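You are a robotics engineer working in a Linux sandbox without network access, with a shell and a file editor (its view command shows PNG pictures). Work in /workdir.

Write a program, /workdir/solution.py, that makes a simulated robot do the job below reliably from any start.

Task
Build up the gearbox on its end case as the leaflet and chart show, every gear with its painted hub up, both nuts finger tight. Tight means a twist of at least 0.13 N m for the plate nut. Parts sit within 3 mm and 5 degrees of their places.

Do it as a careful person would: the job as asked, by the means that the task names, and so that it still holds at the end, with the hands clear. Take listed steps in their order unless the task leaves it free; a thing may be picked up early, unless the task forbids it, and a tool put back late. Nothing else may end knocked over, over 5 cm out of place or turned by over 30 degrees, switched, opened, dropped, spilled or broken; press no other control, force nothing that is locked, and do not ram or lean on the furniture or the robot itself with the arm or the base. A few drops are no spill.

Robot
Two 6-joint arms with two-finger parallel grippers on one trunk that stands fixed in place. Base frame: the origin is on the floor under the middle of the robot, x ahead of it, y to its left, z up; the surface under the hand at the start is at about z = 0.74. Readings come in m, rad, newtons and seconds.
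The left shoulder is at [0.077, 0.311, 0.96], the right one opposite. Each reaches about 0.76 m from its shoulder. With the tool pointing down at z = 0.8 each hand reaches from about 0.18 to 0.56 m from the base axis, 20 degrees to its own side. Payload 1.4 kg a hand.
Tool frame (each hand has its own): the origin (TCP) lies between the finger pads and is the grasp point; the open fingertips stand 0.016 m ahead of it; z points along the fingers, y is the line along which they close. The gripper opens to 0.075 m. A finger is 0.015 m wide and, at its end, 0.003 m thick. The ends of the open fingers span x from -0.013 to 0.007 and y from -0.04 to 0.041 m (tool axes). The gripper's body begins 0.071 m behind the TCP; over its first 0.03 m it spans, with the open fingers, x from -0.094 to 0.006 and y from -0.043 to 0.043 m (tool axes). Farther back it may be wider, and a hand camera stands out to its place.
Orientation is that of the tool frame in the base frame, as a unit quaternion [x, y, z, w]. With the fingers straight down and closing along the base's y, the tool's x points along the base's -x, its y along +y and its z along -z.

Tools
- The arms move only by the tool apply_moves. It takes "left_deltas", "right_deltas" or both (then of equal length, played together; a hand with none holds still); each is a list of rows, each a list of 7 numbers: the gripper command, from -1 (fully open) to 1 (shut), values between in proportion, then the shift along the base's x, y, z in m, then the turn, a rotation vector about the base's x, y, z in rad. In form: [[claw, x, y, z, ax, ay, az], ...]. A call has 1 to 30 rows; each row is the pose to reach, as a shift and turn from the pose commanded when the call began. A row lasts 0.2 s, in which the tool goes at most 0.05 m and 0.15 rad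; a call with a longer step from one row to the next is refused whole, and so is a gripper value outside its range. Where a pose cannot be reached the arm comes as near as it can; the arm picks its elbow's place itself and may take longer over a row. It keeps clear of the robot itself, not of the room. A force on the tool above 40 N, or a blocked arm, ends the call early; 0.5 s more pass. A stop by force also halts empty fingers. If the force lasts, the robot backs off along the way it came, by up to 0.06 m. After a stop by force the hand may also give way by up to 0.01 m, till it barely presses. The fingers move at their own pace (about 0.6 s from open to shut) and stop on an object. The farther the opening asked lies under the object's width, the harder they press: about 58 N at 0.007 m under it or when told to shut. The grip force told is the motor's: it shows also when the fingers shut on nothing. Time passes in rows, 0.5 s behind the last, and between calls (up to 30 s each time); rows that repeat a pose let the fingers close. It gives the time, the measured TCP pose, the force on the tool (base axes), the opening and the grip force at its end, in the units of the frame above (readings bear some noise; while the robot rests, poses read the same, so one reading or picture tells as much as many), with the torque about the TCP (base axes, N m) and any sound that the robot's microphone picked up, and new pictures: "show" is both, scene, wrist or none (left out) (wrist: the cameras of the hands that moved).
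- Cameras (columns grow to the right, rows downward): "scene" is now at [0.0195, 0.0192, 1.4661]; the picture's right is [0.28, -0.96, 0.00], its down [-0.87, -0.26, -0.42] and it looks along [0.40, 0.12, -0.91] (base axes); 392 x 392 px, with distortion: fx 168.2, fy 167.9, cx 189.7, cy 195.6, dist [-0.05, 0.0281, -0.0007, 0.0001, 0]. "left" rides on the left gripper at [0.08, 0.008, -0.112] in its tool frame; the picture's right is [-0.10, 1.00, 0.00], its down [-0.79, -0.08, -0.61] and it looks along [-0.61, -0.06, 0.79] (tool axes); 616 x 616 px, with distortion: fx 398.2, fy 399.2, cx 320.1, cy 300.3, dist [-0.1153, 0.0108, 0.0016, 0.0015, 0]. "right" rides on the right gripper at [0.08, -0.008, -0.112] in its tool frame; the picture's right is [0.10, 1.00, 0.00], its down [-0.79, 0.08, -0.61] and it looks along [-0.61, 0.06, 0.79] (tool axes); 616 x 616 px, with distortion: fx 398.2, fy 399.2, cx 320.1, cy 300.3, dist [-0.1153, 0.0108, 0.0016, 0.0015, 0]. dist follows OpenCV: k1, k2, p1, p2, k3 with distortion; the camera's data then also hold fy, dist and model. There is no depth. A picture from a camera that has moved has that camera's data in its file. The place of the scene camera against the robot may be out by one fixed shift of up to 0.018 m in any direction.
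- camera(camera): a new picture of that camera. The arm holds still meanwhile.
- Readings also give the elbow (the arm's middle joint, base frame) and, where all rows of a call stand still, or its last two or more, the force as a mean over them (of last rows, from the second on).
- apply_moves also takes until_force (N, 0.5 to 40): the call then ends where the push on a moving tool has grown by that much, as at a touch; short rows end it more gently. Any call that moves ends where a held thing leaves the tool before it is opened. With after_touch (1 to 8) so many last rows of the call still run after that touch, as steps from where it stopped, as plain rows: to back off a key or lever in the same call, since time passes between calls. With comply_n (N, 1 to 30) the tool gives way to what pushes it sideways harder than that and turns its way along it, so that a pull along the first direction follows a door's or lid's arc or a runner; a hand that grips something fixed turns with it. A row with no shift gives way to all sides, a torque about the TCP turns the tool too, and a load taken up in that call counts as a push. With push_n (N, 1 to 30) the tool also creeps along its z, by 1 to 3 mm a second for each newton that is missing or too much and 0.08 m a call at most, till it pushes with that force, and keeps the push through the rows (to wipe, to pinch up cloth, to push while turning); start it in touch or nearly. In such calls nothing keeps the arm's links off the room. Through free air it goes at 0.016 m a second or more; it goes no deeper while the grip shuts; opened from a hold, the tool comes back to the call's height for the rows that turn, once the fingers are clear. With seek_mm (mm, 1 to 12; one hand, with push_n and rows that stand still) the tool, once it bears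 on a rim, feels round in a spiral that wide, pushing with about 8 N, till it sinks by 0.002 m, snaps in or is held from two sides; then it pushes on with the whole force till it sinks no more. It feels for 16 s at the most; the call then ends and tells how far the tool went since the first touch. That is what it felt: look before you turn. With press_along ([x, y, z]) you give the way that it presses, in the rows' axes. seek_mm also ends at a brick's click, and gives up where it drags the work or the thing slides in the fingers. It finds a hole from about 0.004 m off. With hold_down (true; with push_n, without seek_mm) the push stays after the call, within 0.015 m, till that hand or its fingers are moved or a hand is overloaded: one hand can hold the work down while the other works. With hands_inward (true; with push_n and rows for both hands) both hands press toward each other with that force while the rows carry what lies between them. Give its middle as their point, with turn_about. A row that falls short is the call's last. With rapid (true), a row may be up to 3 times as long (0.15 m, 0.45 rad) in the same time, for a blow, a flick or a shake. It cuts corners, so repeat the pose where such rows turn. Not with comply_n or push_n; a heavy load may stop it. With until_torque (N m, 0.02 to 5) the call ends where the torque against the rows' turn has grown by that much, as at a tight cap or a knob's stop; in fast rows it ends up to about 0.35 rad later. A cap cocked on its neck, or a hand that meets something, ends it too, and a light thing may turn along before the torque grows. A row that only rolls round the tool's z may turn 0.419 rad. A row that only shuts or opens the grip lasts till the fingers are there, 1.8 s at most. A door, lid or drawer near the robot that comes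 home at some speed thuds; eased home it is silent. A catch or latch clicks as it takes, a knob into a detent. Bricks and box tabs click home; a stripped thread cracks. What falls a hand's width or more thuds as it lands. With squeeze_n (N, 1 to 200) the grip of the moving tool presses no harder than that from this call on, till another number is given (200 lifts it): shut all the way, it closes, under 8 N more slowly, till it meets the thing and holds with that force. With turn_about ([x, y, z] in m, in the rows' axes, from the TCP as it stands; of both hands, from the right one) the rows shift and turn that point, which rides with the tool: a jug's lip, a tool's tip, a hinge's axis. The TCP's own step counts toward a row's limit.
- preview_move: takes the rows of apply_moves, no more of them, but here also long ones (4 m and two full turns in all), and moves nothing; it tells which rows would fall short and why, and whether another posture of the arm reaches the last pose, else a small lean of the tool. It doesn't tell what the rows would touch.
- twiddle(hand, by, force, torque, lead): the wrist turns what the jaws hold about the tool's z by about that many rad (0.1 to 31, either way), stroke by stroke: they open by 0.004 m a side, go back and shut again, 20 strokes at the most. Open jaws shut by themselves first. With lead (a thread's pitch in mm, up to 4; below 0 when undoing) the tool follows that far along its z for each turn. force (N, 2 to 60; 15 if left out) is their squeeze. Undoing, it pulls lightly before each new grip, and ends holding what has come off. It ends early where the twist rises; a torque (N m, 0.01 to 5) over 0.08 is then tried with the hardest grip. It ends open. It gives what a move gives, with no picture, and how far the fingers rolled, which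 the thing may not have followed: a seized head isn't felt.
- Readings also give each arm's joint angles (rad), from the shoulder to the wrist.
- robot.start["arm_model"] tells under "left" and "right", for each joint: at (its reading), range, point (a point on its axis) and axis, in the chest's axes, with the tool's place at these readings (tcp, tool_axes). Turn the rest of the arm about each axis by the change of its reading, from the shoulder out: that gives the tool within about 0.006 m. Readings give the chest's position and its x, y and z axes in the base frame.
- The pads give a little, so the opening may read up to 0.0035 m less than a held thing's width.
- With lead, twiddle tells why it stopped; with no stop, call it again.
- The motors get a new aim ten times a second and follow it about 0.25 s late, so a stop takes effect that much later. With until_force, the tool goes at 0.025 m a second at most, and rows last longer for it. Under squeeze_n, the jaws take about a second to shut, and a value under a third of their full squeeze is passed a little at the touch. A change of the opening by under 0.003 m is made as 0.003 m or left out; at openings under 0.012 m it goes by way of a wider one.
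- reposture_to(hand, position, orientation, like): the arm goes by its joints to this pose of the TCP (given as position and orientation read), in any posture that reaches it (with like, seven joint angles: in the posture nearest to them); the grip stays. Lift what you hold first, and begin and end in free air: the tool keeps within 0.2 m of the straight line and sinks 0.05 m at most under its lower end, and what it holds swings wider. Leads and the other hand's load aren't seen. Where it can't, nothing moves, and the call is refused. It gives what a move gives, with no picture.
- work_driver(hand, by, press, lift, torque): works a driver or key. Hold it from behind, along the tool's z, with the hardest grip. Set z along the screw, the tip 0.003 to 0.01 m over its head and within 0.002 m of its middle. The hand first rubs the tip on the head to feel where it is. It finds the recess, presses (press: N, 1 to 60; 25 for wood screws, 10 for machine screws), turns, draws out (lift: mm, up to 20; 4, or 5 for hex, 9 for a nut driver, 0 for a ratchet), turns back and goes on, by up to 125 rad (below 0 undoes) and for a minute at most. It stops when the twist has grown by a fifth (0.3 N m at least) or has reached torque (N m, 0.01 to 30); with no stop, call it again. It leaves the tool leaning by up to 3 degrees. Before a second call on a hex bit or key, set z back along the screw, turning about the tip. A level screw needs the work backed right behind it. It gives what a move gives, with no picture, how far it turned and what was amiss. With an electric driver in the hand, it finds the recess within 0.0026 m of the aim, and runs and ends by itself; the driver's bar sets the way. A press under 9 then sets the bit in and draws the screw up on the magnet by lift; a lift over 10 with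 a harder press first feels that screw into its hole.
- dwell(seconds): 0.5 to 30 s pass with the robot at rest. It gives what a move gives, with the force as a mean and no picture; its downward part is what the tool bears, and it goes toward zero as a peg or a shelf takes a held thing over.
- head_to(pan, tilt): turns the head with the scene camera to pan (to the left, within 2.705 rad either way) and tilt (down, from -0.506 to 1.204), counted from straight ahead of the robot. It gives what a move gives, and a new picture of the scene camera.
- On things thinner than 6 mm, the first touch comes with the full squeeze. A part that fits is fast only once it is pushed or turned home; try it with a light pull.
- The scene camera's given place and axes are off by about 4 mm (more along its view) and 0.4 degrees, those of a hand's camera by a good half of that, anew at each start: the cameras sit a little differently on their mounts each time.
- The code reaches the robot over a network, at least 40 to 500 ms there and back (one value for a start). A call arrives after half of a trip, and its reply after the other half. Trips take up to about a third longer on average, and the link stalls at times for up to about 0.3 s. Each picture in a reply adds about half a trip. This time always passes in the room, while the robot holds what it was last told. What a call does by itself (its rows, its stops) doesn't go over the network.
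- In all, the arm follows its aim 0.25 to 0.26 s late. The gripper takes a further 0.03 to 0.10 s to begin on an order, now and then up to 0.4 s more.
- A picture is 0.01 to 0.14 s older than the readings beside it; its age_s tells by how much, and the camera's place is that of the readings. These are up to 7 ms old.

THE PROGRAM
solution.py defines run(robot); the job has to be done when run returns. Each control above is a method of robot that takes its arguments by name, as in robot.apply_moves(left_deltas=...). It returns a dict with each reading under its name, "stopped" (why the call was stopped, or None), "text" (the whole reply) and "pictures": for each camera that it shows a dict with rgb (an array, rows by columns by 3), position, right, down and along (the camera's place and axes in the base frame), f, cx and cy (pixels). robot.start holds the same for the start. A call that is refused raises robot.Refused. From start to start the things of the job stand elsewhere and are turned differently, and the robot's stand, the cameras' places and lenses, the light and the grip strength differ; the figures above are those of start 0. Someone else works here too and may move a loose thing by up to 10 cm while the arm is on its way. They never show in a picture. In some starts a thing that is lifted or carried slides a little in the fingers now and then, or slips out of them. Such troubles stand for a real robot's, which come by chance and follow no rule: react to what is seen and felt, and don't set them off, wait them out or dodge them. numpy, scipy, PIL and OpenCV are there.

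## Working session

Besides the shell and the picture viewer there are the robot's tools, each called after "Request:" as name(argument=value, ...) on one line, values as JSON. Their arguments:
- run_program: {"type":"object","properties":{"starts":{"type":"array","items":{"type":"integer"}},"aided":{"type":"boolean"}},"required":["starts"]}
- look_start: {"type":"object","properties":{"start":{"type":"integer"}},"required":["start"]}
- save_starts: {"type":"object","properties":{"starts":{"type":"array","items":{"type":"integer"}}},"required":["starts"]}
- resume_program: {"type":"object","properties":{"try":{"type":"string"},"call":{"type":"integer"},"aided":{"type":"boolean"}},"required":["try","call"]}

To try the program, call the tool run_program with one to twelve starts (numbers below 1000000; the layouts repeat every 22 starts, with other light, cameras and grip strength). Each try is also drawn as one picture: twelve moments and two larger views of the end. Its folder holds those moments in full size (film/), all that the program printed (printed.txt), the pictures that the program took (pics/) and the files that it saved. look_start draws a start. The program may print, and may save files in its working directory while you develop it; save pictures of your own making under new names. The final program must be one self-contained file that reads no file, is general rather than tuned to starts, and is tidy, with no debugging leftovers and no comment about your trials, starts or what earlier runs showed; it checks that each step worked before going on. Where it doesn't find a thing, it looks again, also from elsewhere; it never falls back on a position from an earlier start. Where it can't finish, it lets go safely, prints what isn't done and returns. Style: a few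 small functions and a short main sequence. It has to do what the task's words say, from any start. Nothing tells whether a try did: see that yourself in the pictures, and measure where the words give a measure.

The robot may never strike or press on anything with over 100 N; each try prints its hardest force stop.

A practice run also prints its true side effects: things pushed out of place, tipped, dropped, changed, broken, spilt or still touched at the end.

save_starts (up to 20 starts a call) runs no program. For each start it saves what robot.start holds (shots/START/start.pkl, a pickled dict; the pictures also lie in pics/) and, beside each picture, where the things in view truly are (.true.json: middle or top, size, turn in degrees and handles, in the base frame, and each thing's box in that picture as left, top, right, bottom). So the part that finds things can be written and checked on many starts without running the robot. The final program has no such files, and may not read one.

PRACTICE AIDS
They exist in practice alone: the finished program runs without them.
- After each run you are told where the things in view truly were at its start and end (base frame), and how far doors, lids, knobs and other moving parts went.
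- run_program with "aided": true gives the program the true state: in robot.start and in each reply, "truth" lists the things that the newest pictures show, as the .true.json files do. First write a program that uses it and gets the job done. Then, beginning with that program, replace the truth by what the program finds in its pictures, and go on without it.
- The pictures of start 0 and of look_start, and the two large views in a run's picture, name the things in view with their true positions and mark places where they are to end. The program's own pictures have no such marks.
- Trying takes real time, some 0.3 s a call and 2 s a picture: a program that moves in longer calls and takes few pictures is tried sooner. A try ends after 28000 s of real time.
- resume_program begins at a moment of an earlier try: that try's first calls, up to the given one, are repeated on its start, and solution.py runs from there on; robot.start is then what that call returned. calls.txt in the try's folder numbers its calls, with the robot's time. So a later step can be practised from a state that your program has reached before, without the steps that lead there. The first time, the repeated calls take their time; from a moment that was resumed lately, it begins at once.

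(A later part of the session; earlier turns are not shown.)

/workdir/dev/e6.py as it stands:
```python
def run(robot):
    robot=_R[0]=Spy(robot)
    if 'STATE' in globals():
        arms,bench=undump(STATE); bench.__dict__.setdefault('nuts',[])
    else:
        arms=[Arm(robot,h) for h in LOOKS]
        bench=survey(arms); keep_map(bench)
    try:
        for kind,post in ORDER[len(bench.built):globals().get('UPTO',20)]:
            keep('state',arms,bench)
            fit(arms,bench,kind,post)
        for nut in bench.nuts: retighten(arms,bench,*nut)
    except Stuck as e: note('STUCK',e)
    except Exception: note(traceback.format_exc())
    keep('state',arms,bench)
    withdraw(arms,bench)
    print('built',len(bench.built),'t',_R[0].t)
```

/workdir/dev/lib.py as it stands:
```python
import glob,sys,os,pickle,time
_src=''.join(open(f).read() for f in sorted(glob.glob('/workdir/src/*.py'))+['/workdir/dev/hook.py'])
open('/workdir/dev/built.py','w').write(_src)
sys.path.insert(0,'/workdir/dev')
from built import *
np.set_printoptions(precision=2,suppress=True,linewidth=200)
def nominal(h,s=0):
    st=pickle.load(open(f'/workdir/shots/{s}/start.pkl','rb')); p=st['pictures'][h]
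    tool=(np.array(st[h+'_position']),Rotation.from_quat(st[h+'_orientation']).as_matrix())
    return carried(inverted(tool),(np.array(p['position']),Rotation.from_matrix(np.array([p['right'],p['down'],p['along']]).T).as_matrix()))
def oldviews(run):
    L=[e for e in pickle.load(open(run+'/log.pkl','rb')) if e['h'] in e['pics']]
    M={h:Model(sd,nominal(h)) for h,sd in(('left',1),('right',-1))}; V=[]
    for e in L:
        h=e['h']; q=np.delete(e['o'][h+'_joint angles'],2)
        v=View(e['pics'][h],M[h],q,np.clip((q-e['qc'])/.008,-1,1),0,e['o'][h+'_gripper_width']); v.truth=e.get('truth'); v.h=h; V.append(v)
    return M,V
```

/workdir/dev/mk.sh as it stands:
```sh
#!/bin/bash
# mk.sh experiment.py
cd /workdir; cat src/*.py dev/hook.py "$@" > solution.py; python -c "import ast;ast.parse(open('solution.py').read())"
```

Request:
run_program(starts=[1,4,13,16,5,8], aided=true)

```text
start 1: the program ran to its end; ended at 235 s after 87 calls; force stops 0; side effects: none; picture: runs/052_start1/film.png
truly, at the start (base frame, m): forty tooth gear middle [0.624, 0.552, 0.75], turned -16.0 degrees; twenty-three tooth gear middle [0.475, 0.555, 0.75], turned 100.0 degrees; spacer sleeve middle [0.714, -0.192, 0.745], turned 141.0 degrees; synchro hub middle [0.494, -0.241, 0.745], turned 75.0 degrees; twenty-three tooth gear middle [0.369, 0.268, 0.75], turned 17.0 degrees; thirty-five tooth gear middle [0.373, 0.4, 0.75], turned 39.0 degrees; spacer sleeve middle [0.376, -0.207, 0.745], turned -38.0 degrees; spacer sleeve middle [0.569, -0.254, 0.745], turned -171.0 degrees; twenty-seven tooth gear middle [0.387, 0.526, 0.75], turned -144.0 degrees; thirty-one tooth gear middle [0.479, 0.413, 0.75], turned 104.0 degrees; spacer sleeve middle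 [0.594, -0.148, 0.745], turned 4.0 degrees; synchro hub middle [0.424, -0.426, 0.745], turned 41.0 degrees; thirty-one tooth gear middle [0.592, 0.335, 0.75], turned 85.0 degrees; twenty-seven tooth gear middle [0.5, 0.327, 0.75], turned 175.0 degrees; sealed bearing middle [0.358, -0.088, 0.746], turned 63.0 degrees; bearing plate middle [0.537, -0.067, 0.745], turned 10.0 degrees
truly, at the end (base frame, m): eighteen tooth gear middle [0.5, 0.139, 0.78], turned 98.0 degrees; forty tooth gear middle [0.624, 0.552, 0.75], turned -16.0 degrees; twenty-three tooth gear middle [0.475, 0.555, 0.75], turned 100.0 degrees; spacer sleeve middle [0.714, -0.192, 0.745], turned 141.0 degrees; synchro hub middle [0.494, -0.241, 0.745], turned 75.0 degrees; twenty-three tooth gear middle [0.369, 0.268, 0.75], turned 17.0 degrees; thirty-five tooth gear middle [0.373, 0.4, 0.75], turned 39.0 degrees; spacer sleeve middle [0.376, -0.207, 0.745], turned -38.0 degrees; spacer sleeve middle [0.569, -0.254, 0.745], turned -171.0 degrees; twenty-seven tooth gear middle [0.387, 0.526, 0.75], turned -144.0 degrees; thirty-one tooth gear middle [0.479, 0.413, 0.75], turned 104.0 degrees; spacer sleeve middle [0.594, -0.148, 0.745], turned 4.0 degrees; synchro hub middle [0.424, -0.426, 0.745], turned 41.0 degrees; thirty-one tooth gear middle [0.592, 0.335, 0.75], turned 85.0 degrees; twenty-seven tooth gear middle [0.5, 0.327, 0.75], turned 175.0 degrees; sealed bearing middle [0.358, -0.088, 0.746], turned 63.0 degrees
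FLIP 7.016709298534876e-15
READY 49
DONE 86

start 4: the program ran to its end; ended at 189 s after 65 calls; force stops 0; side effects: none; picture: runs/052_start4/film.png
truly, at the start (base frame, m): eighteen tooth gear middle [0.67, 0.36, 0.75], turned 179.0 degrees; forty tooth gear middle [0.593, 0.623, 0.75], turned 120.0 degrees; twenty-three tooth gear middle [0.403, 0.645, 0.75], turned -18.0 degrees; spacer sleeve middle [0.306, 0.113, 0.745], turned 47.0 degrees; synchro hub middle [0.542, -0.314, 0.745], turned -178.0 degrees; twenty-three tooth gear middle [0.3, 0.371, 0.75], turned 53.0 degrees; thirty-five tooth gear middle [0.334, 0.507, 0.75], turned 138.0 degrees; spacer sleeve middle [0.645, 0.056, 0.745], turned -82.0 degrees; spacer sleeve middle [0.517, -0.2, 0.745], turned -11.0 degrees; twenty-seven tooth gear middle [0.324, 0.642, 0.75], turned 81.0 degrees; thirty-one tooth gear middle [0.451, 0.489, 0.75], turned 84.0 degrees; spacer sleeve middle [0.378, -0.09, 0.745], turned -139.0 degrees; synchro hub middle [0.314, -0.201, 0.745], turned -173.0 degrees; thirty-one tooth gear middle [0.594, 0.247, 0.75], turned 168.0 degrees; twenty-seven tooth gear middle [0.501, 0.388, 0.75], turned -104.0 degrees; sealed bearing middle [0.342, -0.28, 0.746], turned -89.0 degrees
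truly, at the end (base frame, m): eighteen tooth gear middle [0.45, 0.239, 0.78], turned -131.0 degrees; forty tooth gear middle [0.593, 0.623, 0.75], turned 120.0 degrees; twenty-three tooth gear middle [0.403, 0.645, 0.75], turned -18.0 degrees; spacer sleeve middle [0.306, 0.113, 0.745], turned 47.0 degrees; synchro hub middle [0.542, -0.314, 0.745], turned -178.0 degrees; twenty-three tooth gear middle [0.3, 0.371, 0.75], turned 53.0 degrees; thirty-five tooth gear middle [0.334, 0.507, 0.75], turned 138.0 degrees; spacer sleeve middle [0.645, 0.056, 0.745], turned -82.0 degrees; spacer sleeve middle [0.517, -0.2, 0.745], turned -11.0 degrees; twenty-seven tooth gear middle [0.324, 0.642, 0.75], turned 81.0 degrees; thirty-one tooth gear middle [0.451, 0.489, 0.75], turned 84.0 degrees; spacer sleeve middle [0.378, -0.09, 0.745], turned -139.0 degrees; synchro hub middle [0.314, -0.201, 0.745], turned -173.0 degrees; thirty-one tooth gear middle [0.594, 0.247, 0.75], turned 168.0 degrees; twenty-seven tooth gear middle [0.501, 0.388, 0.75], turned -104.0 degrees; sealed bearing middle [0.342, -0.28, 0.746], turned -89.0 degrees
READY 30
DONE 64

start 13: the program ran to its end; ended at 245 s after 92 calls; force stops 0; side effects: none; picture: runs/052_start13/film.png
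truly, at the start (base frame, m): eighteen tooth gear middle [0.597, 0.535, 0.75], turned -107.0 degrees; forty tooth gear middle [0.666, 0.66, 0.75], turned -90.0 degrees; twenty-three tooth gear middle [0.466, 0.604, 0.75], turned 62.0 degrees; spacer sleeve middle [0.388, -0.125, 0.745], turned 126.0 degrees; synchro hub middle [0.628, 0.141, 0.745], turned -100.0 degrees; twenty-three tooth gear middle [0.351, 0.324, 0.75], turned 3.0 degrees; thirty-five tooth gear middle [0.386, 0.498, 0.75], turned -79.0 degrees; spacer sleeve middle [0.386, -0.181, 0.745], turned -59.0 degrees; spacer sleeve middle [0.553, -0.184, 0.745], turned 146.0 degrees; twenty-seven tooth gear middle [0.364, 0.615, 0.75], turned 64.0 degrees; thirty-one tooth gear middle [0.509, 0.511, 0.75], turned 85.0 degrees; spacer sleeve middle [0.587, -0.241, 0.745], turned -65.0 degrees; synchro hub middle [0.509, -0.084, 0.745], turned -81.0 degrees; thirty-one tooth gear middle [0.637, 0.287, 0.75], turned -107.0 degrees; twenty-seven tooth gear middle [0.541, 0.424, 0.75], turned 168.0 degrees; sealed bearing middle [0.446, -0.208, 0.746], turned 175.0 degrees
truly, at the end (base frame, m): eighteen tooth gear middle [0.5, 0.239, 0.78], turned 157.0 degrees; forty tooth gear middle [0.666, 0.66, 0.75], turned -90.0 degrees; twenty-three tooth gear middle [0.466, 0.604, 0.75], turned 62.0 degrees; spacer sleeve middle [0.388, -0.125, 0.745], turned 126.0 degrees; synchro hub middle [0.628, 0.141, 0.745], turned -100.0 degrees; twenty-three tooth gear middle [0.351, 0.324, 0.75], turned 3.0 degrees; thirty-five tooth gear middle [0.386, 0.498, 0.75], turned -79.0 degrees; spacer sleeve middle [0.386, -0.181, 0.745], turned -59.0 degrees; spacer sleeve middle [0.553, -0.184, 0.745], turned 146.0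 degrees; twenty-seven tooth gear middle [0.364, 0.615, 0.75], turned 64.0 degrees; thirty-one tooth gear middle [0.509, 0.511, 0.75], turned 85.0 degrees; spacer sleeve middle [0.587, -0.241, 0.745], turned -65.0 degrees; synchro hub middle [0.509, -0.084, 0.745], turned -81.0 degrees; thirty-one tooth gear middle [0.637, 0.287, 0.75], turned -107.0 degrees; twenty-seven tooth gear middle [0.541, 0.424, 0.75], turned 168.0 degrees; sealed bearing middle [0.446, -0.208, 0.746], turned 175.0 degrees
READY 29
Trying again: the lying white gear was not gripped well
DONE 91

start 16: the program ran to its end; ended at 225 s after 77 calls; force stops 0; side effects: none; picture: runs/052_start16/film.png
truly, at the start (base frame, m): eighteen tooth gear middle [0.59, 0.435, 0.75], turned -164.0 degrees; forty tooth gear middle [0.54, 0.696, 0.75], turned 106.0 degrees; twenty-three tooth gear middle [0.415, 0.53, 0.75], turned -46.0 degrees; spacer sleeve middle [0.389, -0.283, 0.745], turned -34.0 degrees; synchro hub middle [0.616, 0.088, 0.745], turned 7.0 degrees; twenty-three tooth gear middle [0.376, 0.407, 0.75], turned -2.0 degrees; thirty-five tooth gear middle [0.319, 0.485, 0.75], turned -6.0 degrees; spacer sleeve middle [0.226, -0.045, 0.745], turned 67.0 degrees; spacer sleeve middle [0.382, -0.092, 0.745], turned -175.0 degrees; twenty-seven tooth gear middle [0.33, 0.616, 0.75], turned 98.0 degrees; thirty-one tooth gear middle [0.499, 0.503, 0.75], turned 106.0 degrees; spacer sleeve middle [0.553, -0.031, 0.745], turned 101.0 degrees; synchro hub middle [0.435, -0.189, 0.745], turned 67.0 degrees; thirty-one tooth gear middle [0.54, 0.308, 0.75], turned -57.0 degrees; twenty-seven tooth gear middle [0.466, 0.411, 0.75], turned 175.0 degrees; sealed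 bearing middle [0.255, -0.242, 0.746], turned 40.0 degrees
truly, at the end (base frame, m): eighteen tooth gear middle [0.4, 0.239, 0.78], turned 54.0 degrees; forty tooth gear middle [0.54, 0.696, 0.75], turned 106.0 degrees; twenty-three tooth gear middle [0.415, 0.53, 0.75], turned -46.0 degrees; spacer sleeve middle [0.389, -0.283, 0.745], turned -34.0 degrees; synchro hub middle [0.616, 0.088, 0.745], turned 7.0 degrees; twenty-three tooth gear middle [0.376, 0.407, 0.75], turned -2.0 degrees; thirty-five tooth gear middle [0.319, 0.485, 0.75], turned -6.0 degrees; spacer sleeve middle [0.226, -0.045, 0.745], turned 67.0 degrees; spacer sleeve middle [0.382, -0.092, 0.745], turned -175.0 degrees; twenty-seven tooth gear middle [0.33, 0.616, 0.75], turned 98.0 degrees; thirty-one tooth gear middle [0.499, 0.503, 0.75], turned 106.0 degrees; spacer sleeve middle [0.553, -0.031, 0.745], turned 101.0 degrees; synchro hub middle [0.435, -0.189, 0.745], turned 67.0 degrees; thirty-one tooth gear middle [0.54, 0.308, 0.75], turned -57.0 degrees; twenty-seven tooth gear middle [0.466, 0.411, 0.75], turned 175.0 degrees; sealed bearing middle [0.255, -0.242, 0.746], turned 40.0 degrees
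FLIP 9.999999999999996
READY 39
DONE 76

start 5: the program ran to its end; ended at 190 s after 67 calls; force stops 0; side effects: none; picture: runs/052_start5/film.png
truly, at the start (base frame, m): forty tooth gear middle [0.592, 0.655, 0.75], turned -43.0 degrees; twenty-three tooth gear middle [0.472, 0.578, 0.75], turned -64.0 degrees; spacer sleeve middle [0.371, 0.046, 0.745], turned -57.0 degrees; synchro hub middle [0.389, -0.131, 0.745], turned -152.0 degrees; twenty-three tooth gear middle [0.412, 0.355, 0.75], turned 179.0 degrees; thirty-five tooth gear middle [0.411, 0.46, 0.75], turned -72.0 degrees; spacer sleeve middle [0.414, -0.368, 0.745], turned 43.0 degrees; spacer sleeve middle [0.709, -0.2, 0.745], turned -138.0 degrees; twenty-seven tooth gear middle [0.381, 0.562, 0.75], turned -51.0 degrees; thirty-one tooth gear middle [0.6, 0.445, 0.75], turned 69.0 degrees; spacer sleeve middle [0.705, -0.311, 0.745], turned 179.0 degrees; synchro hub middle [0.358, -0.293, 0.745], turned -141.0 degrees; thirty-one tooth gear middle [0.673, 0.335, 0.75], turned -18.0 degrees; twenty-seven tooth gear middle [0.544, 0.362, 0.75], turned 179.0 degrees; sealed bearing middle [0.588, -0.151, 0.746], turned -78.0 degrees; sealed bearing middle [0.543, -0.233, 0.746], turned 174.0 degrees
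truly, at the end (base frame, m): eighteen tooth gear middle [0.5, 0.189, 0.78], turned 56.0 degrees; forty tooth gear middle [0.592, 0.655, 0.75], turned -43.0 degrees; twenty-three tooth gear middle [0.472, 0.578, 0.75], turned -64.0 degrees; spacer sleeve middle [0.371, 0.046, 0.745], turned -57.0 degrees; synchro hub middle [0.389, -0.131, 0.745], turned -152.0 degrees; twenty-three tooth gear middle [0.412, 0.355, 0.75], turned 179.0 degrees; thirty-five tooth gear middle [0.411, 0.46, 0.75], turned -72.0 degrees; spacer sleeve middle [0.414, -0.368, 0.745], turned 43.0 degrees; spacer sleeve middle [0.709, -0.2, 0.745], turned -138.0 degrees; twenty-seven tooth gear middle [0.381, 0.562, 0.75], turned -51.0 degrees; thirty-one tooth gear middle [0.6, 0.445, 0.75], turned 69.0 degrees; spacer sleeve middle [0.705, -0.311, 0.745], turned 179.0 degrees; synchro hub middle [0.358, -0.293, 0.745], turned -141.0 degrees; thirty-one tooth gear middle [0.673, 0.335, 0.75], turned -18.0 degrees; twenty-seven tooth gear middle [0.544, 0.362, 0.75], turned 179.0 degrees; sealed bearing middle [0.588, -0.151, 0.746], turned -78.0 degrees
READY 33
DONE 66

start 8: the program ran to its end; ended at 196 s after 70 calls; force stops 0; side effects: none; picture: runs/052_start8/film.png
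truly, at the start (base frame, m): eighteen tooth gear middle [0.582, 0.22, 0.75], turned 62.0 degrees; forty tooth gear middle [0.644, 0.413, 0.75], turned -104.0 degrees; twenty-three tooth gear middle [0.524, 0.423, 0.75], turned -44.0 degrees; spacer sleeve middle [0.449, -0.456, 0.745], turned -121.0 degrees; synchro hub middle [0.569, -0.42, 0.745], turned -167.0 degrees; twenty-three tooth gear middle [0.355, 0.176, 0.75], turned 33.0 degrees; thirty-five tooth gear middle [0.397, 0.303, 0.75], turned 107.0 degrees; spacer sleeve middle [0.405, -0.315, 0.745], turned -75.0 degrees; spacer sleeve middle [0.717, -0.224, 0.745], turned 3.0 degrees; twenty-seven tooth gear middle [0.421, 0.426, 0.75], turned 104.0 degrees; thirty-one tooth gear middle [0.583, 0.311, 0.75], turned -4.0 degrees; spacer sleeve middle [0.482, -0.321, 0.745], turned -50.0 degrees; synchro hub middle [0.368, -0.011, 0.745], turned -100.0 degrees; thirty-one tooth gear middle [0.653, -0.072, 0.75], turned -87.0 degrees; twenty-seven tooth gear middle [0.507, 0.215, 0.75], turned 23.0 degrees; sealed bearing middle [0.344, -0.251, 0.746], turned 25.0 degrees
truly, at the end (base frame, m): eighteen tooth gear middle [0.5, 0.039, 0.78], turned -12.0 degrees; forty tooth gear middle [0.644, 0.413, 0.75], turned -104.0 degrees; twenty-three tooth gear middle [0.524, 0.423, 0.75], turned -44.0 degrees; spacer sleeve middle [0.449, -0.456, 0.745], turned -121.0 degrees; synchro hub middle [0.569, -0.42, 0.745], turned -167.0 degrees; twenty-three tooth gear middle [0.355, 0.176, 0.75], turned 33.0 degrees; thirty-five tooth gear middle [0.397, 0.303, 0.75], turned 107.0 degrees; spacer sleeve middle [0.405, -0.315, 0.745], turned -75.0 degrees; spacer sleeve middle [0.717, -0.224, 0.745], turned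 3.0 degrees; twenty-seven tooth gear middle [0.421, 0.426, 0.75], turned 104.0 degrees; thirty-one tooth gear middle [0.583, 0.311, 0.75], turned -4.0 degrees; spacer sleeve middle [0.482, -0.321, 0.745], turned -50.0 degrees; synchro hub middle [0.368, -0.011, 0.745], turned -100.0 degrees; thirty-one tooth gear middle [0.653, -0.072, 0.75], turned -87.0 degrees; twenty-seven tooth gear middle [0.507, 0.215, 0.75], turned 23.0 degrees; sealed bearing middle [0.344, -0.251, 0.746], turned 25.0 degrees
READY 30
  ! 38 stopped in row 6 (left hand): the held thing left the tool; the commanded pose is now the 
Trying again: the lying white gear slipped out
  ! 50 stopped in row 8 (left hand): the held thing left the tool; the commanded pose is now the 
DONE 69
```

```bash
cd /workdir && python dev/ov.py 3 110 2 $(for s in 1 4 13 16 5 8; do ls runs/052_start$s/k*_over.pkl | tail -1; done) && dev/mk.sh dev/e6.py
```

```text
(no output)
```

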